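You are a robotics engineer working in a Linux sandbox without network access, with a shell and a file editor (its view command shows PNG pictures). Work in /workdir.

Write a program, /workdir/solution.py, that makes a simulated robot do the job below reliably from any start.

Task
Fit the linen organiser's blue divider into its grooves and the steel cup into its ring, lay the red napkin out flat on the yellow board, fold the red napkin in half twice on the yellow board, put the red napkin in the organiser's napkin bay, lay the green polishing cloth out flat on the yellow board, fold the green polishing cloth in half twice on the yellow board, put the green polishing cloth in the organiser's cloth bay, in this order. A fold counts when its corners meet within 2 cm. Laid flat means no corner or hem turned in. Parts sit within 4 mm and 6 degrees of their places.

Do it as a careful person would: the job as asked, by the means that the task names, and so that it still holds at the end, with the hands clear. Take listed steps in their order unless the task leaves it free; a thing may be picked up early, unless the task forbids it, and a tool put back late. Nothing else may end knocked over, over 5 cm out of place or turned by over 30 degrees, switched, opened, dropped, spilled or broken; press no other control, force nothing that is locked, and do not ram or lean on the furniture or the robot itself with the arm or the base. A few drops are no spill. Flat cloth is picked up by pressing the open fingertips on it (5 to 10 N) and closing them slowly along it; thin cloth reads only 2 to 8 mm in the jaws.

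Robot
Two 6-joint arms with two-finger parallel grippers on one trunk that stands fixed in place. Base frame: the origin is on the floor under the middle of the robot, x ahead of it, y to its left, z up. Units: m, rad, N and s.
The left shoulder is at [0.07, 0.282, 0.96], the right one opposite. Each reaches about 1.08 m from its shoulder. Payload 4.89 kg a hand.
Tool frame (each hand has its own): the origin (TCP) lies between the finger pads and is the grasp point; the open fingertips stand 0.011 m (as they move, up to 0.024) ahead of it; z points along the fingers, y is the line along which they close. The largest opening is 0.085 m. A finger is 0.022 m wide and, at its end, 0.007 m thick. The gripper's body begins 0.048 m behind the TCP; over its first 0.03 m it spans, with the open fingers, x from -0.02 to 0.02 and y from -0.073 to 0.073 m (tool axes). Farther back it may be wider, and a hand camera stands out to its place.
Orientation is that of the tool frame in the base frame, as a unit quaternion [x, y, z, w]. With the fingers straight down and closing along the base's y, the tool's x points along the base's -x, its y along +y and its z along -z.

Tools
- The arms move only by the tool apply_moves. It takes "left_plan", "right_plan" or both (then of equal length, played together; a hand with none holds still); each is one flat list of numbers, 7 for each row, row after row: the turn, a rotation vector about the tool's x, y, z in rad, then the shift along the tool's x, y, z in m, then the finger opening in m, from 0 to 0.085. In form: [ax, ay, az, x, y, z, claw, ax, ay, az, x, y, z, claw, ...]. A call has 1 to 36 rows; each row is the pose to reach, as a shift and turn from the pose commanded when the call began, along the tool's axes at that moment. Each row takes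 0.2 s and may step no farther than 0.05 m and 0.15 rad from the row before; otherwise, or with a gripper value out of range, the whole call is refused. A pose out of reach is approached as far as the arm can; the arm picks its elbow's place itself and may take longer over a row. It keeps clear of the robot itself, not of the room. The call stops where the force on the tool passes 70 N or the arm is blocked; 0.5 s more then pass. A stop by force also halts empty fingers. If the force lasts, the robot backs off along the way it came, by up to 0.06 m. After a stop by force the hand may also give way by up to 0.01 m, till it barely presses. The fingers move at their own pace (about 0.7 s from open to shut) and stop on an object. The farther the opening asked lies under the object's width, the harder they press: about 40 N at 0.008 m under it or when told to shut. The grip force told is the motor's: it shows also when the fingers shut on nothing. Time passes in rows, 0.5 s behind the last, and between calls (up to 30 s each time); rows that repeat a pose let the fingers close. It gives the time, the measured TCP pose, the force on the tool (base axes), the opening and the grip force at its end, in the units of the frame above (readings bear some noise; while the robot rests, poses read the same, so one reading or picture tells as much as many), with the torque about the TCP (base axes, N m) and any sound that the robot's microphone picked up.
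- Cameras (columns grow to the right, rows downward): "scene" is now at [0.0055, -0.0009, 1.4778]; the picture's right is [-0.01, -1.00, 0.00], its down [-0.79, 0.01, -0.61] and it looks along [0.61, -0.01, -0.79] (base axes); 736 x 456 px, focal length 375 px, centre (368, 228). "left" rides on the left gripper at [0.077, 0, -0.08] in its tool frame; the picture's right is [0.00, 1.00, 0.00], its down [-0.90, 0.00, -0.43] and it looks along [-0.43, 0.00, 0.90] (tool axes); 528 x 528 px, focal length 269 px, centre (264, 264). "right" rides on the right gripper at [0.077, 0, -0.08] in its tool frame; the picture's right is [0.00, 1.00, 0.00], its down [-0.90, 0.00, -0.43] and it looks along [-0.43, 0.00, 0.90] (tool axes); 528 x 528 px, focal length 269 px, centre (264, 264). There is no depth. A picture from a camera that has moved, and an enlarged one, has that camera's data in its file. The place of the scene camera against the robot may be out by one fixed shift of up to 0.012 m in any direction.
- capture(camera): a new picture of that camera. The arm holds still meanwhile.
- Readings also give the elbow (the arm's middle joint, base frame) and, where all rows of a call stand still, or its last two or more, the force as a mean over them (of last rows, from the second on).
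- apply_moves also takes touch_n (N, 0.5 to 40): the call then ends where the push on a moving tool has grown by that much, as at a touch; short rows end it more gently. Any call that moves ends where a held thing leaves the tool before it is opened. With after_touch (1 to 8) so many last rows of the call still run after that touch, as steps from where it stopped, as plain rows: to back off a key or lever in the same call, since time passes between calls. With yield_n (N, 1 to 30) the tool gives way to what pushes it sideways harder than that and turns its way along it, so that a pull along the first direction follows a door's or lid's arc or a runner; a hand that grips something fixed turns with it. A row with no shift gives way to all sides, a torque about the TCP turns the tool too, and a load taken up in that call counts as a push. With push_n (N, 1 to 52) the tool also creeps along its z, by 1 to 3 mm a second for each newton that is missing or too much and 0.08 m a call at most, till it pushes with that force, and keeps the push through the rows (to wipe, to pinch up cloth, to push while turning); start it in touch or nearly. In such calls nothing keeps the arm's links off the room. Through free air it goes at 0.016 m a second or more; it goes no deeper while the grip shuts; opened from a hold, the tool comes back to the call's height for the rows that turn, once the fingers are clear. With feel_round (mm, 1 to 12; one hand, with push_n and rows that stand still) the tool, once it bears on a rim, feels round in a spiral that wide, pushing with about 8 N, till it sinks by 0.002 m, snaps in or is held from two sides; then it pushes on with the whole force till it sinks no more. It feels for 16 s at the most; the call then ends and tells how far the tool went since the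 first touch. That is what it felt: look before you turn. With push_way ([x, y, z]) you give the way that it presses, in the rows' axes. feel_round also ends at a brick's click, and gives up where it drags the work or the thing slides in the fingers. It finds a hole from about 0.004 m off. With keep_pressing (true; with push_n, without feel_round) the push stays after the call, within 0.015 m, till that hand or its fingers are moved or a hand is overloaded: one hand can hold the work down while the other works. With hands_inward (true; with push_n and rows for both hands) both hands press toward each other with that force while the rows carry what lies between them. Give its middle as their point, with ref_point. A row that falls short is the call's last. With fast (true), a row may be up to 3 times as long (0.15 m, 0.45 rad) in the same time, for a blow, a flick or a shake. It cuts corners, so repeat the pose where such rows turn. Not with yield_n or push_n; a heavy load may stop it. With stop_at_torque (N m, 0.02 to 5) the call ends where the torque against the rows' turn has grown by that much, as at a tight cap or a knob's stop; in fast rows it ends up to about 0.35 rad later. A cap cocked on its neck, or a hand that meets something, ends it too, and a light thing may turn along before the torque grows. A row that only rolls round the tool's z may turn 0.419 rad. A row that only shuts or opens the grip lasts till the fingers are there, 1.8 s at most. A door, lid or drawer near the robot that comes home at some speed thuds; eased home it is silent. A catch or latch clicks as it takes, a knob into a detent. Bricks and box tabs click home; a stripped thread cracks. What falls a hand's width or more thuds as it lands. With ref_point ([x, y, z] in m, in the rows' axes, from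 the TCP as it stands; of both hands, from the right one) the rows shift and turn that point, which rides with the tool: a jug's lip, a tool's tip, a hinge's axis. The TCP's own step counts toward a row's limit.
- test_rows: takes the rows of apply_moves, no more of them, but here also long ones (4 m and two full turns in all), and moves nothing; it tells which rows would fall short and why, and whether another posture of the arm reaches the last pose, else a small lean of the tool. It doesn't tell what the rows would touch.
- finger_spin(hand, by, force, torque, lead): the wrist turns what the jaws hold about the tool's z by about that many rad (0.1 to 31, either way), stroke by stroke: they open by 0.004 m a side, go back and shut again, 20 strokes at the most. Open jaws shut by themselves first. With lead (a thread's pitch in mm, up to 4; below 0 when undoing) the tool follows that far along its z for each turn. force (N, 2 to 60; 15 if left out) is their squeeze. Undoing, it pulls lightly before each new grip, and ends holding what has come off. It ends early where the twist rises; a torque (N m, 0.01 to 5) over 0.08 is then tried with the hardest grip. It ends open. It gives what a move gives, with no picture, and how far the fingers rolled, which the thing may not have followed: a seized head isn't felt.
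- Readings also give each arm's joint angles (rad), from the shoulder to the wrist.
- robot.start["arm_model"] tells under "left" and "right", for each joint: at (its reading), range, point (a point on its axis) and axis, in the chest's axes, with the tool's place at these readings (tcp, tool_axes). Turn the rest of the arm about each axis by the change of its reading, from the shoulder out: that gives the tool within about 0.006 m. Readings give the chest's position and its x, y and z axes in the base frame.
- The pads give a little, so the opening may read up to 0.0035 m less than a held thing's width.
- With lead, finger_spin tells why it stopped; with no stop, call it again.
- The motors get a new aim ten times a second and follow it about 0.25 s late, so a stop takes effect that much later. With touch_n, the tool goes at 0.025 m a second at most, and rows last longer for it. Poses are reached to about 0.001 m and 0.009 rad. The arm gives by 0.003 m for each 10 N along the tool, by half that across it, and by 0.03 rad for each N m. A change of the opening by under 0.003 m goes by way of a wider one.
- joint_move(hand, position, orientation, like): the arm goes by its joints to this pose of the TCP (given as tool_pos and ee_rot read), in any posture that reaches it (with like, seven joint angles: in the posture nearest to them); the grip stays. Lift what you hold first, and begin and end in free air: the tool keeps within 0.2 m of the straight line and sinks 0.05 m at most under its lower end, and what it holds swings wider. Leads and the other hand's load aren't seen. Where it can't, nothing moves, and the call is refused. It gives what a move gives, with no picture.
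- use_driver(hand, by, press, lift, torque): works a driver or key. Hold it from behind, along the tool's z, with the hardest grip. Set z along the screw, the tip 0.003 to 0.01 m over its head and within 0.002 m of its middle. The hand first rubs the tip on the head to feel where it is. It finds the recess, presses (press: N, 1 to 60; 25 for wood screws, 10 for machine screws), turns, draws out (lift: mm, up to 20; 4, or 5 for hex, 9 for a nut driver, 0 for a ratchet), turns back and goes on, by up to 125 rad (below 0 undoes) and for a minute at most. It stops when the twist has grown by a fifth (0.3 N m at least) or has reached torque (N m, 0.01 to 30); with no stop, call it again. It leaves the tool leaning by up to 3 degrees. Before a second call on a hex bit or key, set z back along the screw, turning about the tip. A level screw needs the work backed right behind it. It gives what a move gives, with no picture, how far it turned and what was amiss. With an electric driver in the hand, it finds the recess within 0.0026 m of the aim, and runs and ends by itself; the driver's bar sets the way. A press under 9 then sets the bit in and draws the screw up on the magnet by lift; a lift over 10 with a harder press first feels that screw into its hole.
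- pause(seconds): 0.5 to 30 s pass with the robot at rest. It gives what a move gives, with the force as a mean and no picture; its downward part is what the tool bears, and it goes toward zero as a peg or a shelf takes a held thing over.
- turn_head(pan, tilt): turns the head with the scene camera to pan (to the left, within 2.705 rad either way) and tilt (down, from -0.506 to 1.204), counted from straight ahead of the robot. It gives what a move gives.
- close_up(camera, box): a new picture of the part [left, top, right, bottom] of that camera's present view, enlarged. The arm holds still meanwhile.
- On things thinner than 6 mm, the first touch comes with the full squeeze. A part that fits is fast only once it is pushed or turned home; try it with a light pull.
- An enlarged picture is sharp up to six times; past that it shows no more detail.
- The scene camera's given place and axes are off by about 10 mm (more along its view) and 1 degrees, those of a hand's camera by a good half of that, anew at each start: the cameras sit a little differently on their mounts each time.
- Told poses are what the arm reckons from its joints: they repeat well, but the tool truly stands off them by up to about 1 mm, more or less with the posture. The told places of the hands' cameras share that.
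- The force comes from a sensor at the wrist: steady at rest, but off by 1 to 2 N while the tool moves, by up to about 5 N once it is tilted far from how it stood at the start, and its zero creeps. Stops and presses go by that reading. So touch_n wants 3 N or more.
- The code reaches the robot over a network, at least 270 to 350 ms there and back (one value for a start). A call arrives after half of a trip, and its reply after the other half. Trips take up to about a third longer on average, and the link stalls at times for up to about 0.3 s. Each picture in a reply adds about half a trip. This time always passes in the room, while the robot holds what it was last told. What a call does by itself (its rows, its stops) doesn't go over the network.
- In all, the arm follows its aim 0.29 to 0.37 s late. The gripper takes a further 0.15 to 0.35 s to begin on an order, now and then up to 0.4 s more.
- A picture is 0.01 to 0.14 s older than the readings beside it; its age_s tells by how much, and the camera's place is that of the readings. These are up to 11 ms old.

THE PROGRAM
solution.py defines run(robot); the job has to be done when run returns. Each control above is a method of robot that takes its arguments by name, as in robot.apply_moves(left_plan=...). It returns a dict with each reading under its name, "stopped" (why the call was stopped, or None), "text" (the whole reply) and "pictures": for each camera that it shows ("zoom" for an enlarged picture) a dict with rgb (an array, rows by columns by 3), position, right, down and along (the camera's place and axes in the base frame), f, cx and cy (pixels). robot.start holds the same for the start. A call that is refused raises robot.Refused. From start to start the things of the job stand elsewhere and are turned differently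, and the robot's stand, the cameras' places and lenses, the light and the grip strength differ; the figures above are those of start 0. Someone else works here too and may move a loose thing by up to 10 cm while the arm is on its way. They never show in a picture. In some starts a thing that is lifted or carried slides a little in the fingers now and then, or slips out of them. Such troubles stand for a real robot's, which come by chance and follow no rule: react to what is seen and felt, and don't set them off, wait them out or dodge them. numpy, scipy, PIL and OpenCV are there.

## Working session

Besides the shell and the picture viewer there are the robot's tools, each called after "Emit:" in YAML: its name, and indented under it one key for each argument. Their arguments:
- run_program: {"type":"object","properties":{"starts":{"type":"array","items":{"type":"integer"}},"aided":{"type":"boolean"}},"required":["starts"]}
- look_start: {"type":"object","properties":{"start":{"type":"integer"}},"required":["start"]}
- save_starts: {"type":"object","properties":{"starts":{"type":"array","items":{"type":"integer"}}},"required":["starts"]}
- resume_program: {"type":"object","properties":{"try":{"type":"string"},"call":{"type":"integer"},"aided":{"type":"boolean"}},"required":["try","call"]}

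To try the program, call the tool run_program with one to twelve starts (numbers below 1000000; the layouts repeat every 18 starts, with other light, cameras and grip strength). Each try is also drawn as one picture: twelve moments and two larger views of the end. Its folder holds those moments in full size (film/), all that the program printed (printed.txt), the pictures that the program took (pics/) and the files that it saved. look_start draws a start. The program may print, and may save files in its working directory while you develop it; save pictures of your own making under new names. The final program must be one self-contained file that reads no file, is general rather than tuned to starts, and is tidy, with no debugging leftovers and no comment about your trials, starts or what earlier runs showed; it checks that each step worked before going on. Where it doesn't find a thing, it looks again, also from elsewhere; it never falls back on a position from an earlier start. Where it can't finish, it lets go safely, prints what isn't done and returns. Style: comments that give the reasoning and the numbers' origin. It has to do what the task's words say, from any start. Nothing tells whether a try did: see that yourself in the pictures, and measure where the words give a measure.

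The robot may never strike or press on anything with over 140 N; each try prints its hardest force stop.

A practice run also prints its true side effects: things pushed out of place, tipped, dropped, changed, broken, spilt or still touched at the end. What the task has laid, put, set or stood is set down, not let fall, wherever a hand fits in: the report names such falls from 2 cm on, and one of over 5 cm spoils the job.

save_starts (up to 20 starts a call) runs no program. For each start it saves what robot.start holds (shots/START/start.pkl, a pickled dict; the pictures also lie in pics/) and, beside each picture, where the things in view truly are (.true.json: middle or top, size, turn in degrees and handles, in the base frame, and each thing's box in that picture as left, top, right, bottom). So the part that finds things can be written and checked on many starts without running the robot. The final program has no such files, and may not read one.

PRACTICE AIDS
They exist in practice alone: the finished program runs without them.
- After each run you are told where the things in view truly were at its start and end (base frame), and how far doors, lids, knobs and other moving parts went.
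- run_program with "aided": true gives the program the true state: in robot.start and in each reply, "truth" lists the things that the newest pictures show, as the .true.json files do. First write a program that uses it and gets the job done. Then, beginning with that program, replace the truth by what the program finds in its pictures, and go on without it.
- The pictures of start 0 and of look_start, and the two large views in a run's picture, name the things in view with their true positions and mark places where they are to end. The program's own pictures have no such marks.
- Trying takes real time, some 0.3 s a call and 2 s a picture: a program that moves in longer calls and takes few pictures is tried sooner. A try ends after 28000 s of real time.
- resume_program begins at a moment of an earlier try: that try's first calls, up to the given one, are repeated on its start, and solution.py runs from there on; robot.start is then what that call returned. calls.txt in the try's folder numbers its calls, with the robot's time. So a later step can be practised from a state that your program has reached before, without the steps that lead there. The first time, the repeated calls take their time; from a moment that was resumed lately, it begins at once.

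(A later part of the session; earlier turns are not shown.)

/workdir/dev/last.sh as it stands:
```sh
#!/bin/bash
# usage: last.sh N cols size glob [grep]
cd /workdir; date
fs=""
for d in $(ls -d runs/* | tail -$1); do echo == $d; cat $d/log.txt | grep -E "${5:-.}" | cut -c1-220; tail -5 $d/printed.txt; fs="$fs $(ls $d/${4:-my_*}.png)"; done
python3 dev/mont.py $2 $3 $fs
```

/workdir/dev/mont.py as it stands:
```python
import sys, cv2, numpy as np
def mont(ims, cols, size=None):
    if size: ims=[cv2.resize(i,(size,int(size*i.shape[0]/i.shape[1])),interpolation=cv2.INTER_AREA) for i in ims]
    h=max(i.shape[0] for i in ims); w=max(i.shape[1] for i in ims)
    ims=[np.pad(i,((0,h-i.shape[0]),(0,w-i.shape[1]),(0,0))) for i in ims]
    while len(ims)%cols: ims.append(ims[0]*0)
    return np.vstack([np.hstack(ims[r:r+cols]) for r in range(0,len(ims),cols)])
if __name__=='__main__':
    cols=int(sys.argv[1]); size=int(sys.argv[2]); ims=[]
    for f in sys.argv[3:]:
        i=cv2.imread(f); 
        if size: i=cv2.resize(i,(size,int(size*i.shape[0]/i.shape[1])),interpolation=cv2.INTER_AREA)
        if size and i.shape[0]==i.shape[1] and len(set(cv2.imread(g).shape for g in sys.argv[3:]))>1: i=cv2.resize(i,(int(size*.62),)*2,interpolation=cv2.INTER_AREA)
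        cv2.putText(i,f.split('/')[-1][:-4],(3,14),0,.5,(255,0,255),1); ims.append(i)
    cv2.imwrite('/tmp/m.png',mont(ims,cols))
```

```bash
cd /workdir; ./dev/last.sh 4 6 330 'my_*' '^(pinched|up|TEXT|  TEXT|[a-d][0-9]|  )'; python3 dev/mont.py 5 400 $(for d in $(ls -d runs/* | tail -4); do ls $d/my_*_h.png | tail -5; done) ; cp /tmp/m.png /tmp/m1.png;  python3 dev/mont.py 4 450 $(for d in $(ls -d runs/* | tail -4); do ls $d/my_c1_up.png $d/my_c3_free.png; done)
```

```text
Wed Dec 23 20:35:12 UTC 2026
== runs/008_start11
pinched t=32  r: z=0.7649 F=[-3, -1, 12] gap=0.0 gf=35 l: z=0.7655 F=[-2, -1, 6] gap=1.5 gf=42
  TEXT stopped in row 3 (right hand): the held thing left the tool; the commanded pose is now the measured one
  TEXT taken
a1_laid red -353,-168,-4 -110,-155,0 -116,83,1 -337,74,-4 top 21 open 0.92
      gaps 01 23 | 03 12 | 02 13: 244 222 | 242 238 | 345 323
  TEXT taken
a2_smooth red -351,-168,-4 -106,-160,-1 -117,83,4 -337,74,-4 top 19 open 0.92
      gaps 01 23 | 03 12 | 02 13: 245 220 | 243 244 | 343 329
pinched t=70  r: z=0.7652 F=[1, 0, 2] gap=1.9 gf=15 l: z=0.7660 F=[-2, 1, 8] gap=2.2 gf=28
  TEXT left hand out of reach, approached as far as the arm can: row 23 (row 23: joint 3 at its end (1 is at the shoulder); short by 0.021 m and 0.0 rad)
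up t=76  r: z=0.8814 F=[1, 0, -1] gap=1.9 gf=16 l: z=0.8803 F=[-1, 0, 0] gap=2.2 gf=28
b1_up red 110,-173,3 113,-177,11 81,65,0 91,73,28 top 127 open 0.15
      gaps 01 23 | 03 12 | 02 13: 9 31 | 248 244 | 240 251
  TEXT left hand out of reach, approached as far as the arm can: row 1 (row 1: joint 3 at its end (1 is at the shoulder); short by 0.009 m and 0.0 rad)
  TEXT taken
b3_free red 99,-168,-4 117,-175,-4 75,65,0 104,62,0 top 52 open 0.42
      gaps 01 23 | 03 12 | 02 13: 19 29 | 230 243 | 235 237
  TEXT taken
b4_iron red 99,-168,-4 117,-175,-4 75,65,0 104,62,0 top 52 open 0.42
      gaps 01 23 | 03 12 | 02 13: 19 29 | 230 243 | 235 237
pinched t=142  r: z=0.7716 F=[2, -1, 8] gap=3.3 gf=43 l: z=0.7700 F=[1, 1, 6] gap=0.0 gf=5
up t=147  r: z=0.8748 F=[0, 0, 0] gap=3.3 gf=43 l: z=0.8742 F=[-1, 0, 0] gap=0.0 gf=5
c1_up red 111,87,38 116,91,19 131,101,21 112,101,24 top 134 open 0.14
      gaps 01 23 | 03 12 | 02 13: 20 19 | 20 18 | 30 12
  TEXT taken
c3_free red 107,26,26 153,18,3 132,52,14 95,57,21 top 49 open 0.26
      gaps 01 23 | 03 12 | 02 13: 52 37 | 33 42 | 38 72
== runs/008_start29
pinched t=29  r: z=0.7666 F=[1, 1, 0] gap=1.7 gf=41 l: z=0.7667 F=[0, 0, 4] gap=1.7 gf=41
  TEXT taken
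a1_laid red -120,-134,0 119,-91,0 23,117,0 -134,117,0 top 20 open 0.79
      gaps 01 23 | 03 12 | 02 13: 242 156 | 251 229 | 288 327
  TEXT taken
a2_smooth red -110,-121,0 129,-91,0 17,120,0 -138,128,0 top 17 open 0.83
      gaps 01 23 | 03 12 | 02 13: 240 155 | 251 239 | 272 345
pinched t=80  r: z=0.7698 F=[-2, -1, 8] gap=2.3 gf=5 l: z=0.7693 F=[-1, 1, 7] gap=2.1 gf=29
  TEXT left hand out of reach, approached as far as the arm can: row 14 (row 14: joint 3 at its end (1 is at the shoulder); short by 0.016 m and 0.0 rad)
up t=84  r: z=0.8846 F=[-1, -1, -1] gap=2.3 gf=5 l: z=0.8814 F=[0, 0, 0] gap=2.1 gf=29
b1_up red 147,-49,21 163,-81,0 54,129,0 60,182,51 top 127 open 0.21
      gaps 01 23 | 03 12 | 02 13: 41 74 | 249 237 | 202 287
  TEXT taken
b3_free red 70,-70,0 107,-98,0 11,121,0 -33,156,0 top 18 open 0.56
      gaps 01 23 | 03 12 | 02 13: 47 56 | 249 239 | 200 290
pinched t=114  r: z=0.7717 F=[0, -1, 7] gap=6.3 gf=18 l: z=0.7702 F=[1, 0, 7] gap=1.7 gf=25
up t=117  r: z=0.8750 F=[0, -1, -1] gap=6.1 gf=16 l: z=0.8739 F=[0, -1, -1] gap=1.7 gf=25
c1_up red -7,82,0 46,81,0 46,122,26 -41,99,0 top 127 open 0.16
      gaps 01 23 | 03 12 | 02 13: 53 94 | 38 49 | 72 89
  TEXT taken
c3_free red -2,62,0 48,27,0 100,47,0 -38,57,0 top 33 open 0.35
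      gaps 01 23 | 03 12 | 02 13: 61 138 | 36 56 | 103 91
== runs/008_start47
pinched t=45  r: z=0.7649 F=[0, 2, 3] gap=0.0 gf=28 l: z=0.7654 F=[0, -1, 6] gap=1.6 gf=34
  TEXT taken
a1_laid red -124,-83,0 120,-86,0 119,160,-1 -129,141,0 top 16 open 0.96
      gaps 01 23 | 03 12 | 02 13: 244 248 | 225 245 | 344 336
pinched t=77  r: z=0.7693 F=[-1, 0, 7] gap=2.0 gf=34 l: z=0.7695 F=[1, 0, 7] gap=2.0 gf=34
  TEXT left hand out of reach, approached as far as the arm can: row 11 (row 11: joint 3 at its end (1 is at the shoulder); short by 0.012 m and 0.0 rad)
up t=80  r: z=0.8832 F=[0, 0, 0] gap=2.0 gf=34 l: z=0.8818 F=[0, 0, 0] gap=2.0 gf=34
b1_up red 100,-82,4 103,-82,8 77,159,7 65,148,11 top 129 open 0.12
      gaps 01 23 | 03 12 | 02 13: 5 17 | 233 243 | 242 234
  TEXT left hand out of reach, approached as far as the arm can: row 1 (row 1: joint 3 at its end (1 is at the shoulder); short by 0.008 m and 0.0 rad)
  TEXT taken
b3_free red 94,-77,0 115,-76,1 84,146,1 83,153,0 top 58 open 0.33
      gaps 01 23 | 03 12 | 02 13: 21 7 | 231 225 | 224 232
pinched t=111  r: z=0.7725 F=[0, 0, 7] gap=6.4 gf=11 l: z=0.7701 F=[-2, 3, 8] gap=1.2 gf=0
up t=114  r: z=0.8665 F=[0, 0, 0] gap=4.8 gf=5 l: z=0.8627 F=[0, 1, -1] gap=0.0 gf=27
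c1_up red 83,75,22 97,42,32 102,103,19 56,114,6 top 136 open 0.16
      gaps 01 23 | 03 12 | 02 13: 37 49 | 50 63 | 34 87
  TEXT taken
c3_free red 37,-35,0 65,-51,-1 119,21,0 48,11,1 top 49 open 0.24
      gaps 01 23 | 03 12 | 02 13: 32 71 | 48 90 | 100 65
== runs/008_start65
pinched t=30  r: z=0.7652 F=[-2, 2, 7] gap=0.0 gf=5 l: z=0.7658 F=[-3, 0, 8] gap=1.9 gf=9
  TEXT stopped in row 3 (right hand): the held thing left the tool; the commanded pose is now the measured one
  TEXT taken
a1_laid red -356,-175,-4 -112,-158,-1 -115,79,0 -348,74,-4 top 9 open 0.97
      gaps 01 23 | 03 12 | 02 13: 245 233 | 248 238 | 350 331
  TEXT taken
a2_smooth red -350,-170,-4 -106,-158,-1 -114,83,0 -349,73,-4 top 7 open 0.97
      gaps 01 23 | 03 12 | 02 13: 244 235 | 243 241 | 346 335
  TEXT stopped in row 14 (left hand): the held thing left the tool; the commanded pose is now the measured one
pinched t=65 stopped in row 14 (left hand): the held thing left the tool; the commanded pose is now the measured one r: z=0.7653 F=[0, 0, 2] gap=3.8 gf=0 l: z=0.7666 F=[0, 0, 2] gap=3.8 gf=1
  TEXT left hand out of reach, approached as far as the arm can: row 23 (row 23: joint 3 at its end (1 is at the shoulder); short by 0.021 m and 0.0 rad)
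up t=71  r: z=0.8826 F=[0, 1, 0] gap=1.9 gf=34 l: z=0.8836 F=[0, 0, 0] gap=2.9 gf=34
b1_up red 112,-169,5 113,-160,9 87,83,7 86,82,5 top 128 open 0.12
      gaps 01 23 | 03 12 | 02 13: 10 2 | 252 244 | 253 243
  TEXT left hand out of reach, approached as far as the arm can: row 1 (row 1: joint 3 at its end (1 is at the shoulder); short by 0.009 m and 0.0 rad)
  TEXT taken
b3_free red 114,-155,1 121,-152,0 93,87,0 84,78,7 top 46 open 0.37
      gaps 01 23 | 03 12 | 02 13: 8 14 | 235 241 | 243 234
pinched t=94  r: z=0.7701 F=[0, 0, 6] gap=1.9 gf=34
up t=98  r: z=0.8655 F=[0, 0, 0] gap=1.9 gf=34
c1_up red 83,64,14 112,14,0 159,91,-1 52,69,43 top 132 open 0.19
      gaps 01 23 | 03 12 | 02 13: 60 118 | 42 90 | 82 92
  TEXT taken
c3_free red 70,26,0 117,-54,1 145,86,9 53,22,6 top 47 open 0.25
      gaps 01 23 | 03 12 | 02 13: 93 112 | 18 143 | 96 100
```

View /tmp/m1.png

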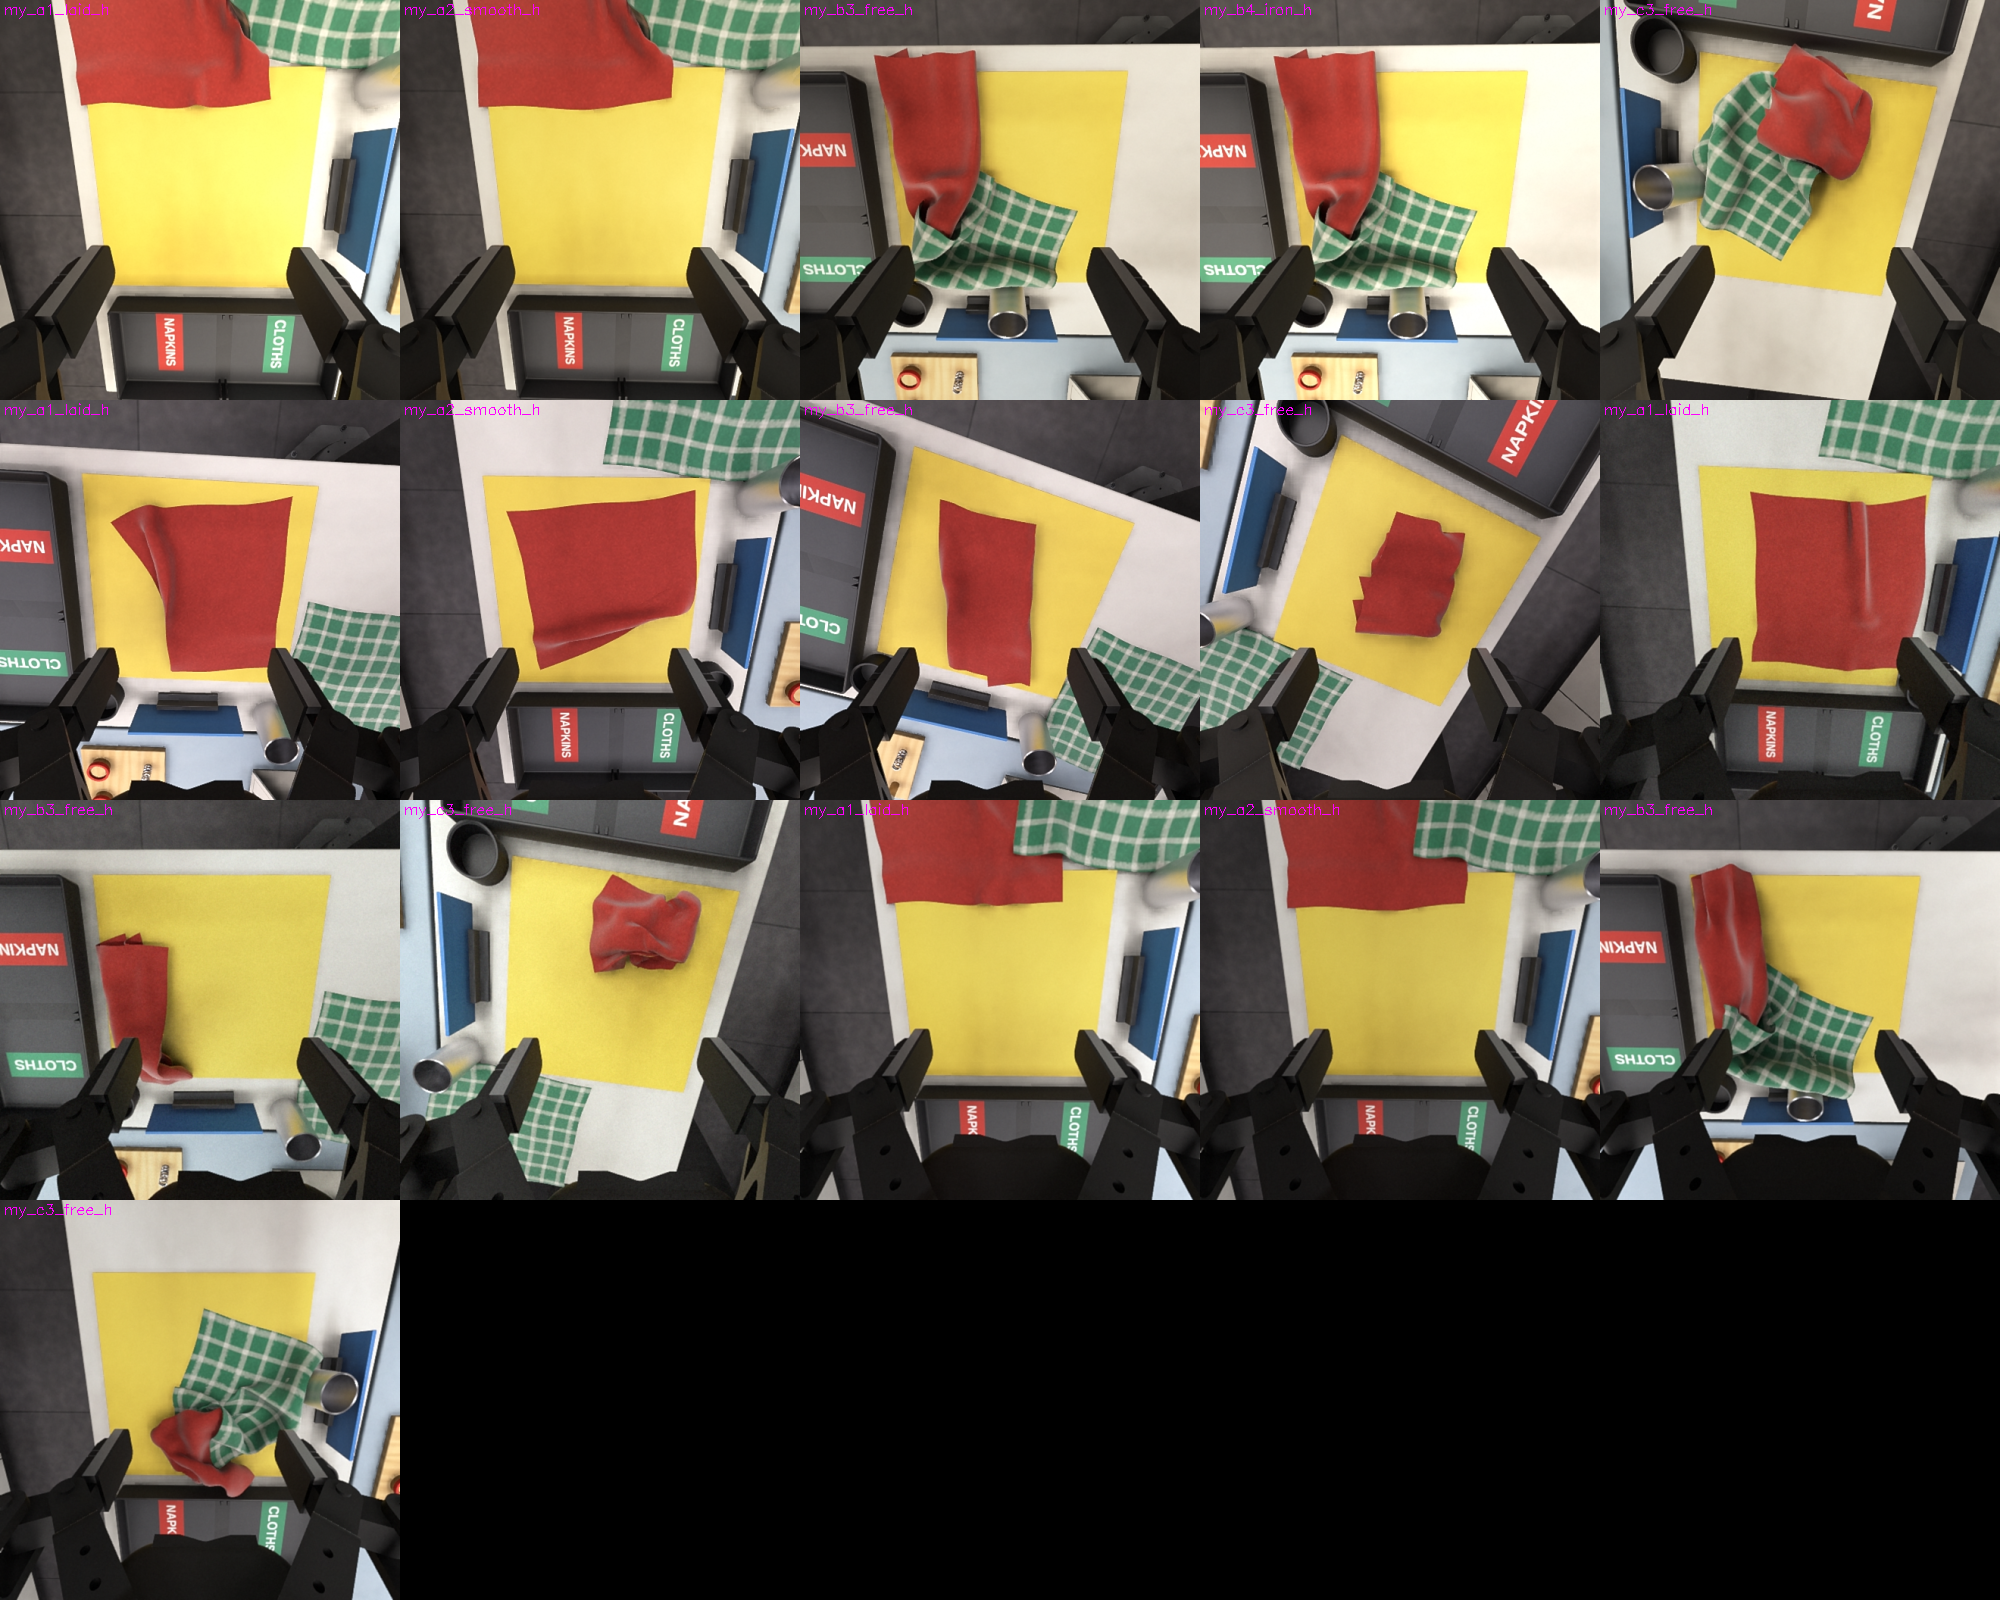

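View /tmp/m.png

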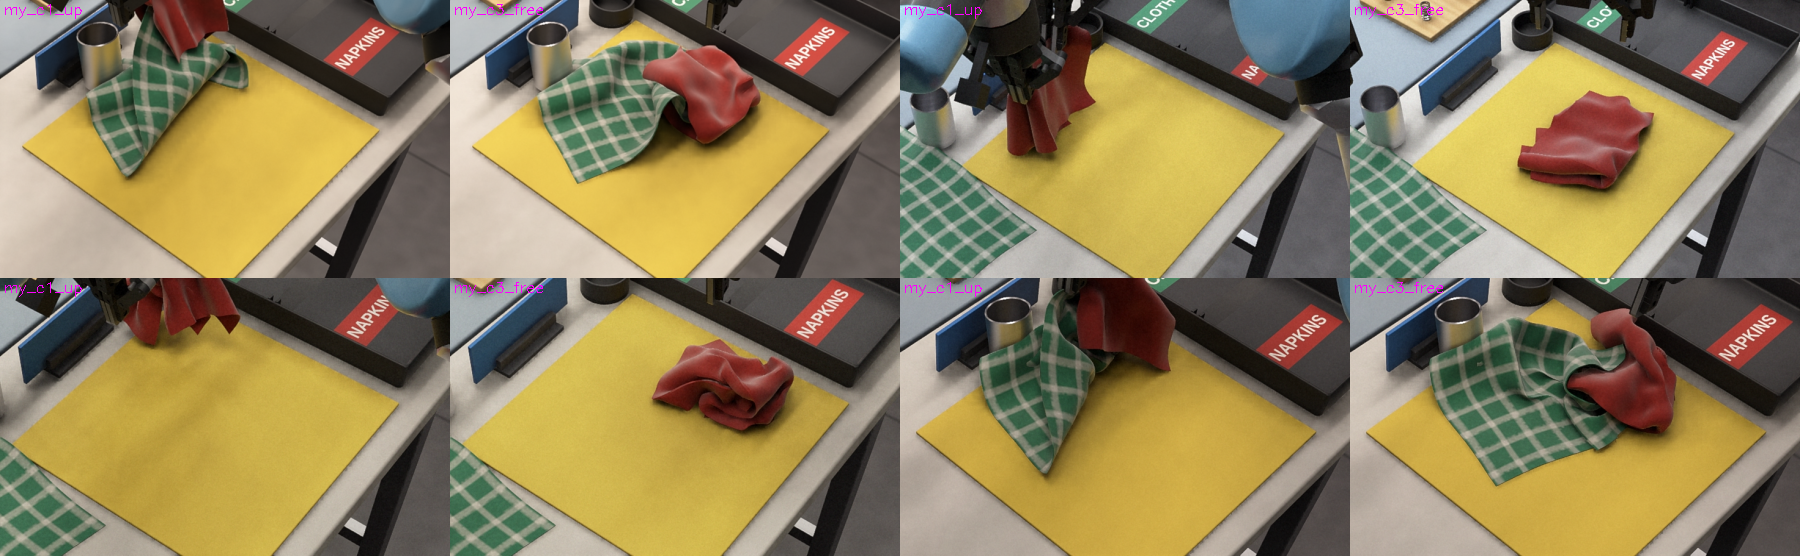

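```bash
cd /workdir; ls; ls dev runs; cat dev/lib0.py
```

```text
dev
pics
runs
shots
solution.py
start0
dev:
e1.py
e2.py
e3.py
e4.py
e5.py
e6.py
e7.py
last.sh
lib0.py
mont.py

runs:
002_start3
003_start3
004_start13
004_start31
004_start49
005_start13
005_start31
005_start49
006_start13
006_start14
006_start31
006_start32
007_start11
007_start29
007_start47
008_start11
008_start29
008_start47
008_start65
import time, pickle
import numpy as np
import cv2
from scipy.spatial.transform import Rotation as Rot

UP = np.array([0., 0., 1.])
def unit(v):
    v = np.asarray(v, float); return v / np.linalg.norm(v)
def down_frame(close_dir, lean=0.0):
    """fingers down, closing along close_dir; lean>0 swings the fingertips toward tool -x"""
    y = unit([close_dir[0], close_dir[1], 0]); z = -UP; x = np.cross(y, z)
    R = np.column_stack([x, y, z])
    return R @ Rot.from_rotvec([0, -lean, 0]).as_matrix()
def heading(a, lean=0.0):
    return down_frame([-np.sin(a), np.cos(a)], lean)

class Bot:
    def __init__(s, robot):
        s.r = robot; s.last = dict(robot.start); s.claw = {'left': .085, 'right': .085}; s.n = 0
        s.truth = {}
        s.note(robot.start)
        for h in s.claw: s.claw[h] = min(.085, robot.start[h + '_finger_gap'])
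    def note(s, rep):
        s.last.update(rep)
        for l in rep.get('text', '').split('\n'):
            if l and not l.startswith(('clock', 'left_', 'right_', 'chest', 'head pan', 'left joints allow', 'right joints allow')) and 'picture' not in l[:40] and 'cx and cy' not in l: print('  TEXT', l[:230])
        tr = rep.get('truth')
        if tr:
            for t in (tr['things'] if isinstance(tr, dict) else tr): s.truth[t['name']] = t
        return rep
    def pos(s, h): return np.array(s.last[h + '_tool_pos'])
    def rot(s, h): return Rot.from_quat(s.last[h + '_ee_rot']).as_matrix()
    def gap(s, h): return s.last[h + '_finger_gap']
    def force(s, h): return np.array(s.last[h + '_ft_force'])
    def play(s, paths, **kw):
        """paths: hand -> list of (p,R,claw)"""
        n = max(len(v) for v in paths.values())
        for k in range(0, n, 36):
            args = {}
            for h, path in paths.items():
                path = list(path) + [path[-1]] * (n - len(path))
                p0, R0 = s.pos(h), s.rot(h); rows = []
                for p, R, c in path[k:k + 36]:
                    rows += list(Rot.from_matrix(R0.T @ R).as_rotvec()) + list(R0.T @ (p - p0)) + [c]
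                    s.claw[h] = c
                args[h + '_plan'] = [float(x) for x in rows]
            rep = s.note(s.r.apply_moves(**args, **kw))
            if rep['stopped']:
                break
        return rep
    def line(s, a, b, n):
        rv = Rot.from_matrix(a[1].T @ b[1]).as_rotvec()
        return [(a[0] + (b[0] - a[0]) * t, a[1] @ Rot.from_rotvec(rv * t).as_matrix(), b[2]) for t in np.arange(1, n + 1) / n]
    def go(s, goals, step=.04, turn=.12, hold=0, **kw):
        """goals: hand -> (p,R,claw) or list of them"""
        goals = {h: (g if isinstance(g, list) else [g]) for h, g in goals.items()}
        cur = {h: (s.pos(h), s.rot(h), s.claw[h]) for h in goals}
        paths = {h: [] for h in goals}
        for i in range(max(len(g) for g in goals.values())):
            nxt = {}
            for h, g in goals.items():
                p, R, c = g[min(i, len(g) - 1)]
                nxt[h] = (cur[h][0] if p is None else np.array(p, float), cur[h][1] if R is None else R, cur[h][2] if c is None else c)
            n = max(max(np.linalg.norm(nxt[h][0] - cur[h][0]) / step, Rot.from_matrix(cur[h][1].T @ nxt[h][1]).magnitude() / turn) for h in goals)
            n = max(1, int(np.ceil(n)))
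            for h in goals: paths[h] += s.line(cur[h], nxt[h], n)
            cur = nxt
        for h in goals: paths[h] += [paths[h][-1]] * hold
        return s.play(paths, **kw)
    def snap(s, cam, name=None, box=None):
        rep = s.note(s.r.capture(camera=cam) if box is None else s.r.close_up(camera=cam, box=box))
        pic = rep['pictures'][cam if box is None else 'zoom']
        if name:
            cv2.imwrite(f'my_{name}.png', pic['rgb'][..., ::-1])
            pickle.dump((pic, dict(s.truth)), open(f'my_{name}.pkl', 'wb'))
        return pic
    def show(s, tag, hs=('left', 'right')):
        print(tag, 't=%.0f' % s.last['clock'], s.last['stopped'] or '', *[f"{h[0]}: z={s.pos(h)[2]:.4f} F={s.force(h).round().astype(int).tolist()} gap={s.gap(h)*1000:.1f} gf={s.last[h+'_finger_force']:.0f}" for h in hs])
def project(pic, P):
    d = np.asarray(P, float) - pic['position']
    z = d @ pic['along']
    return np.stack([pic['cx'] + pic['f'] * (d @ pic['right']) / z, pic['cy'] + pic['f'] * (d @ pic['down']) / z], -1)
def zoom_on(b, cam, P, half, name):
    pic = b.snap(cam); c = project(pic, P)
    h, w = pic['rgb'].shape[:2]
    x = int(np.clip(c[0], half, w - half)); y = int(np.clip(c[1], half, h - half))
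    return b.snap(cam, name, [x - half, y - half, x + half, y + half])
def board_frame(b):
    t = b.truth['yellow board']; a = np.radians(t['yaw'])
    o = np.array([t['top'][0], t['top'][1], 0]); u = np.array([np.cos(a), np.sin(a), 0]); v = np.array([-np.sin(a), np.cos(a), 0])
    return (lambda x, y, z: o + x * u + y * v + z * UP), u, v, o
def cloth(b, name, tag=''):
    t = b.truth[name]; B, u, v, o = board_frame(b)
    c = np.array(t['own_corners']) - o
    c = np.stack([c @ u, c @ v, c[:, 2]], 1)
    print(tag, name[:3], *['%d,%d,%d' % tuple((x * 1000 - [0, 0, 745]).round()) for x in c], 'top', round(t['top_z'] * 1000 - 745), 'open', t['lies_open'])
    return c
RED = 'red napkin'; GREEN = 'green polishing cloth'
import os
def variant():
    import re
    return int(re.search(r'start(\d+)', os.getcwd()).group(1)) // 18
def scene_zoom(b, name, P, half=100):
    pic = b.r.start['pictures']['scene'] if 'scene' in b.r.start.get('pictures', {}) else b.snap('scene')
    c = project(pic, P); h, w = pic['rgb'].shape[:2]
    hy = int(half * h / w)
    x = int(np.clip(c[0], half, w - half)); y = int(np.clip(c[1], hy, h - hy))
    return b.snap('scene', name, [x - half, y - hy, x + half, y + hy])
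def tip(g):
    return np.interp(g, [0, .02, .04, .06, .085], [.024, .0237, .0222, .0185, .011])
_log = None
def print(*a, **k):
    global _log
    if _log is None: _log = open('log.txt', 'a')
    _log.write(' '.join(str(x) for x in a) + '\n'); _log.flush()
def zc(zs, g, R):
    """TCP height at which the fingertips touch zs"""
    return zs + tip(g) * abs(R[2, 2]) + .009 * abs(R[2, 0])
def at(P, zs, g, R, up=0):
    """TCP such that the lowest fingertip edge is over P"""
    p = np.array([P[0], P[1], 0]) - R[:, 2] * tip(g) * [1, 1, 0]
    p[2] = zc(zs, g, R) + up
    return p
def pinch(b, spots, zs, g=.03, N=7, rows=8, shift=None):
    shift = shift or {}
    b.go({h: (at(P, zs, g, R, .04), R, g) for h, (P, R) in spots.items()})
    b.go({h: (at(P, zs, g, R, .003), R, g) for h, (P, R) in spots.items()}, step=.015)
    b.play({h: [(b.pos(h) + shift.get(h, np.zeros(3)) * (1 - c / g), R, c) for c in [g] * 4 + list(np.linspace(g, 0, rows + 1)[1:]) + [0] * 3] for h, (P, R) in spots.items()}, push_n=N, **pushway(b, spots))
    b.show('pinched', list(spots))
def pushway(b, hs):
    h = list(hs)[0]; R = b.rot(h)
    return {'push_way': [float(x) for x in R.T @ -UP]} if abs(R[2, 2]) < .995 and len(hs) == 1 else {}
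def unpinch(b, hs, zs, g=.04, N=5, rows=8, shift=None):
    shift = shift or {}
    b.go({h: (np.array([*b.pos(h)[:2], zc(zs, 0, b.rot(h)) + .003]), None, 0) for h in hs}, step=.01)
    b.play({h: [(b.pos(h) + shift.get(h, np.zeros(3)) * c / g, b.rot(h), c) for c in [0] * 4 + list(np.linspace(0, g, rows + 1)[1:]) + [g] * 2] for h in hs}, push_n=N, **pushway(b, hs))
    b.show('unpinched', hs)
ZT = .741; ZB = .745
def turn(R, axis, a): return Rot.from_rotvec(np.array(axis) * a).as_matrix() @ R
def head(d, lean=0.0): return heading(np.arctan2(d[1], d[0]), lean)
def layout(b, name, g=.03, mode=0):
    B, u, v, o = board_frame(b)
    c = cloth(b, name); L = .25 if name == RED else .26
    gc = cloth(b, GREEN)
    def edge(vv): return np.interp(vv, [c[1][1], c[2][1]], [c[1][0], c[2][0]])
    e = unit((c[2] - c[3]) * [1, 1, 0]); ang = np.arctan2(e[1], e[0])
    if name == RED: vs = {'right': -.165, 'left': min(c[2][1] - .02, gc[1][1] - .025)}
    else: vs = {'right': c[1][1] + .02, 'left': c[2][1] - .02}
    lean = .2 if vs['left'] - vs['right'] < .17 else 0
    if mode == 0:
        Rs = {'right': head(v, lean), 'left': head(-v, lean)}; back = .179; inn = .026
    else:
        Rs = {'right': head(unit(v + u), lean), 'left': head(unit(-v + u), lean)}; back = .18; inn = .026
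    uv = {h: np.array([min(edge(x) - inn, -back), x]) for h, x in vs.items()}
    b.go({h: (B(uv[h][0], uv[h][1] + (.08 if h == 'left' else -.08), .9), Rs[h], g) for h in vs}, turn=.14)
    pinch(b, {h: (B(*uv[h], 0), Rs[h]) for h in vs}, ZT, g)
    look(b, 'a0_pinch', name)
    b.go({h: (b.pos(h) + UP * .025, None, 0) for h in vs}, step=.01)
    Q = np.array([[np.cos(ang), np.sin(ang)], [-np.sin(ang), np.cos(ang)]])
    centre = c[2][:2] + np.array([-L / 2, -L / 2]) @ Q
    goal = {h: Q @ (uv[h] - centre) for h in vs}
    Rg = {h: turn(Rs[h], UP, -ang) for h in vs}
    mid = {h: uv[h] + (goal[h] - uv[h]) * [.55, 1.2] for h in vs}
    b.go({h: [(at(B(*mid[h], 0), ZB, 0, Rg[h], .03), Rg[h], 0), (at(B(*goal[h], 0), ZB, 0, Rg[h], .012), Rg[h], 0)] for h in vs}, step=.02)
    b.show('dragged')
    unpinch(b, list(vs), ZB, g + .01, shift={h: u * (g + .01) / 2 for h in vs})
    b.go({h: (b.pos(h) + UP * .1, None, None) for h in vs})
    look(b, 'a1_laid', name)
def fold(b, name, PR, PL, n, half, g, lean, zs, tag, end, roll=.6, N=7):
    """pinch at PR, PL; lay down travelling along -n so that the hands end at signed distance `end` along n from the pinch line"""
    w = unit(PL - PR); hs = ('right', 'left')
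    Rs = {'right': head(w, lean), 'left': head(-w, lean)}; Ps = {'right': PR, 'left': PL}
    b.go({h: (at(Ps[h] + w * (.06 if h == 'left' else -.06), zs, g, Rs[h], .1), Rs[h], g) for h in hs}, turn=.14)
    pinch(b, {h: (Ps[h], Rs[h]) for h in hs}, zs, g, N=N)
    look(b, tag + '0_pinch', name)
    H = half - g / 2
    tp = {h: b.pos(h) + b.rot(h)[:, 2] * .024 for h in hs}
    axis = np.cross(-UP, n)
    def pose(h, x, z, r):
        R = turn(Rs[h], axis, r); return (tp[h] + n * x + UP * z - R[:, 2] * .024, R, 0)
    b.go({h: [pose(h, 0, H + .015, 0), pose(h, end + .19, H + .015, 0)] for h in hs}, step=.02, hold=2)
    b.show('up'); look(b, tag + '1_up', name)
    path = [(.17, H - .004, 0), (.13, H - .012, .2), (.06, H * .5, .6), (0, .012, 1)]
    b.go({h: [pose(h, end + x, z, r * roll) for x, z, r in path] for h in hs}, step=.012)
    b.show('down'); look(b, tag + '2_down', name)
    def off(h, x, z): p, R, _ = pose(h, end + x, .012 + z, roll); return (p, R, .025)
    b.go({h: [off(h, 0, 0)] * 4 + [off(h, -.035, .015), off(h, -.05, .1)] for h in hs}, step=.012)
    return look(b, tag + '3_free', name)
def look(b, tag, name, cam=None):
    B, u, v, o = board_frame(b)
    scene_zoom(b, tag, B(0.03, 0, .75), 90)
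    if cam: b.snap(cam, tag + '_h')
    c = cloth(b, name, tag)
    if 1:
        d = lambda i, j: round(1000 * np.linalg.norm(c[i] - c[j]))
        print('      gaps 01 23 | 03 12 | 02 13:', d(0, 1), d(2, 3), '|', d(0, 3), d(1, 2), '|', d(0, 2), d(1, 3))
    return c

def aim(cam_pos, target, up=UP):
    """tool pose whose hand camera stands at cam_pos and looks at target (fingers below the line of sight)"""
    al = unit(np.array(target) - cam_pos); right = unit(np.cross(up, al)); dn = np.cross(al, right)
    C = np.column_stack([right, dn, al]); Ct = np.column_stack([[0, 1, 0], unit([-.902, 0, -.431]), unit([-.431, 0, .902])])
    R = C @ Ct.T
    return cam_pos - R @ np.array([.077, 0, -.08]), R
def side(b, cam, P, name, half=60):
    R = b.rot(cam); Ct = np.column_stack([[0, 1, 0], unit([-.902, 0, -.431]), unit([-.431, 0, .902])]); C = R @ Ct
    pic = dict(position=b.pos(cam) + R @ np.array([.077, 0, -.08]), right=C[:, 0], down=C[:, 1], along=C[:, 2], f=b.r.start['pictures'][cam]['f'], cx=264, cy=264)
    x, y = np.clip(project(pic, P), half, 528 - half).astype(int).tolist()
    return b.snap(cam, name, [x - half, y - half, x + half, y + half])

def wig(i): return UP * 0 + np.array([1, 0, 0]) * .0004 * (i % 2)
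def pinch(b, spots, zs, g=.045, N=7, shift=None, rate=.004):
    shift = shift or {}
    b.go({h: [(at(P, zs, g, R, .035), R, g), (at(P, zs, g, R, .02), R, g), (at(P, zs, g, R, .01), R, g), (at(P, zs, g, R, .003), R, g)] for h, (P, R) in spots.items()}, turn=.14)
    cs = [g] * 4 + list(np.linspace(g, 0, int(g / rate) + 1)[1:]) + [0] * 5
    b.play({h: [(b.pos(h) + wig(i) + shift.get(h, np.zeros(3)) * (1 - c / g), R, c) for i, c in enumerate(cs)] for h, (P, R) in spots.items()}, push_n=N, **pushway(b, spots))
    b.show('pinched', list(spots))
def unpinch(b, hs, zs, g=.05, N=5, shift=None, rate=.004):
    shift = shift or {}
    b.go({h: (np.array([*b.pos(h)[:2], zc(zs, 0, b.rot(h)) + .003]), None, 0) for h in hs}, step=.01)
    cs = [0] * 4 + list(np.linspace(0, g, int(g / rate) + 1)[1:]) + [g] * 3
    b.play({h: [(b.pos(h) + wig(i) + shift.get(h, np.zeros(3)) * cs[max(i - 1, 0)] / g, b.rot(h), c) for i, c in enumerate(cs)] for h in hs}, push_n=N, **pushway(b, hs))
    b.show('unpinched', hs)
def press(b, spots, zs, N, slide=None, g=0, hold=4):
    b.go({h: [(np.array([*b.pos(h)[:2], max(b.pos(h)[2], zs + .06)]), None, None), (at(P, zs, g, R, .04), R, g), (at(P, zs, g, R, .015), R, g), (at(P, zs, g, R, .003), R, g)] for h, (P, R) in spots.items()}, turn=.14)
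    n = int(max(np.linalg.norm(d) for d in slide.values()) / .004) + 1 if slide else 0
    b.play({h: [(b.pos(h), R, g)] * hold + [(b.pos(h) + slide[h] * (i + 1) / n, R, g) for i in range(n)] for h, (P, R) in spots.items()}, push_n=N, **pushway(b, spots))
    b.show('pressed', list(spots))
    b.go({h: (b.pos(h) + UP * .04, None, None) for h in spots})
def view(b, tag, name, h='right', P=None):
    B, u, v, o = board_frame(b); P = B(0, 0, .745) if P is None else P
    o = 'left' if h == 'right' else 'right'
    d = unit(-b.rot(h)[:, 0] * [1, 1, 0]); R = head(d, -.2)
    p = P + UP * .2 + d * .0
    away = B(-.22, .2, .93) if o == 'left' else B(0.1, -.3, .93)
    b.go({h: [(b.pos(h) + UP * .05, None, None), (p, R, .085)], o: [(b.pos(o) + UP * .05, None, None), (away, head(unit(-b.rot(o)[:, 0] * [1, 1, 0])), .085)]}, turn=.14, step=.048)
    b.snap(h, tag + '_h')
    return look(b, tag, name)
def layout(b, name, g=.045, mode=0):
    B, u, v, o = board_frame(b)
    c = cloth(b, name); L = .25 if name == RED else .26
    gc = cloth(b, GREEN)
    def edge(vv): return np.interp(vv, [c[1][1], c[2][1]], [c[1][0], c[2][0]])
    e = unit((c[2] - c[3]) * [1, 1, 0]); ang = np.arctan2(e[1], e[0])
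    w = g / 2 + .008 if mode == 0 else .013
    if name == RED: vs = {'right': -.183 + w, 'left': min(c[2][1], gc[1][1]) - w}
    else: vs = {'right': c[1][1] + w, 'left': c[2][1] - w}
    if mode == 0:
        Rs = {'right': head(u), 'left': head(u)}; back = .167; inn = .01; sh = {'right': v * g / 2, 'left': -v * g / 2}
        if vs['left'] - vs['right'] - g < .135: sh = {h: x * max(0, (vs['left'] - vs['right'] - .135) / g) for h, x in sh.items()}
    else:
        Rs = {'right': head(v, .15), 'left': head(-v, .15)}; back = .163 + g / 2; inn = g / 2 + .008; sh = {h: u * 0 for h in vs}
    uv = {h: np.array([min(edge(x) - inn, -back), x]) for h, x in vs.items()}
    b.go({h: (B(uv[h][0], uv[h][1] + (.05 if h == 'left' else -.05), .87), Rs[h], g) for h in vs}, turn=.14)
    pinch(b, {h: (B(*uv[h], 0), Rs[h]) for h in vs}, ZT, g, shift=sh)
    Q = np.array([[np.cos(ang), np.sin(ang)], [-np.sin(ang), np.cos(ang)]])
    centre = c[2][:2] + np.array([-L / 2, -L / 2]) @ Q
    goal = {h: Q @ (uv[h] + [0, sh[h] @ v] - centre) - [g / 2 * mode, 0] for h in vs}
    Rg = {h: turn(Rs[h], UP, -ang) for h in vs}
    mid = {h: uv[h] + [0, sh[h] @ v] + (goal[h] - uv[h] - [0, sh[h] @ v]) * [.55, 1.2] for h in vs}
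    b.go({h: [(b.pos(h) + UP * .025, None, 0), (at(B(*mid[h], 0), ZB, 0, Rg[h], .03), Rg[h], 0), (at(B(*goal[h], 0), ZB, 0, Rg[h], .012), Rg[h], 0)] for h in vs}, step=.02)
    b.show('dragged')
    G = g + .012
    unpinch(b, list(vs), ZB, G, shift={h: u * G / 2 if mode else (v if h == 'left' else -v) * G / 2 for h in vs})
    return view(b, 'a1_laid', name)
def laydown(b, name, hs, n, H, end, tag, roll=.6):
    tp = {h: b.pos(h) + b.rot(h)[:, 2] * .024 for h in hs}; Rs = {h: b.rot(h) for h in hs}
    axis = np.cross(-UP, n)
    def pose(h, x, z, r):
        R = turn(Rs[h], axis, r); return (tp[h] + n * x + UP * z - R[:, 2] * .024, R, 0)
    b.go({h: [pose(h, 0, H + .015, 0), pose(h, end + H + .07, H + .015, 0)] for h in hs}, step=.02, hold=2)
    b.show('up', hs); look(b, tag + '1_up', name)
    path = [(H + .055, H - .004, 0), (H + .015, H - .012, .2), (H * .55, H * .5, .6), (0, .012, 1)]
    b.go({h: [pose(h, end + x, z, r * roll) for x, z, r in path] for h in hs}, step=.012)
    def off(h, x, z): p, R, _ = pose(h, end + x, .012 + z, roll); return (p, R, .025)
    b.go({h: [off(h, 0, 0)] * 2 + [off(h, -.04, .015), off(h, -.055, .07)] for h in hs}, step=.012)
    return view(b, tag + '3_free', name)
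def fold(b, name, PR, PL, n, half, g, lean, zs, tag, end, roll=.6, N=7):
    w = unit(PL - PR); hs = ('right', 'left')
    Rs = {'right': head(w, lean), 'left': head(-w, lean)}; Ps = {'right': PR, 'left': PL}
    b.go({h: (at(Ps[h] + w * (.06 if h == 'left' else -.06), zs, g, Rs[h], .1), Rs[h], g) for h in hs}, turn=.14)
    pinch(b, {h: (Ps[h], Rs[h]) for h in hs}, zs, g, N=N)
    cloth(b, name, 'pinch')
    return laydown(b, name, hs, n, half - g / 2, end, tag, roll)
```

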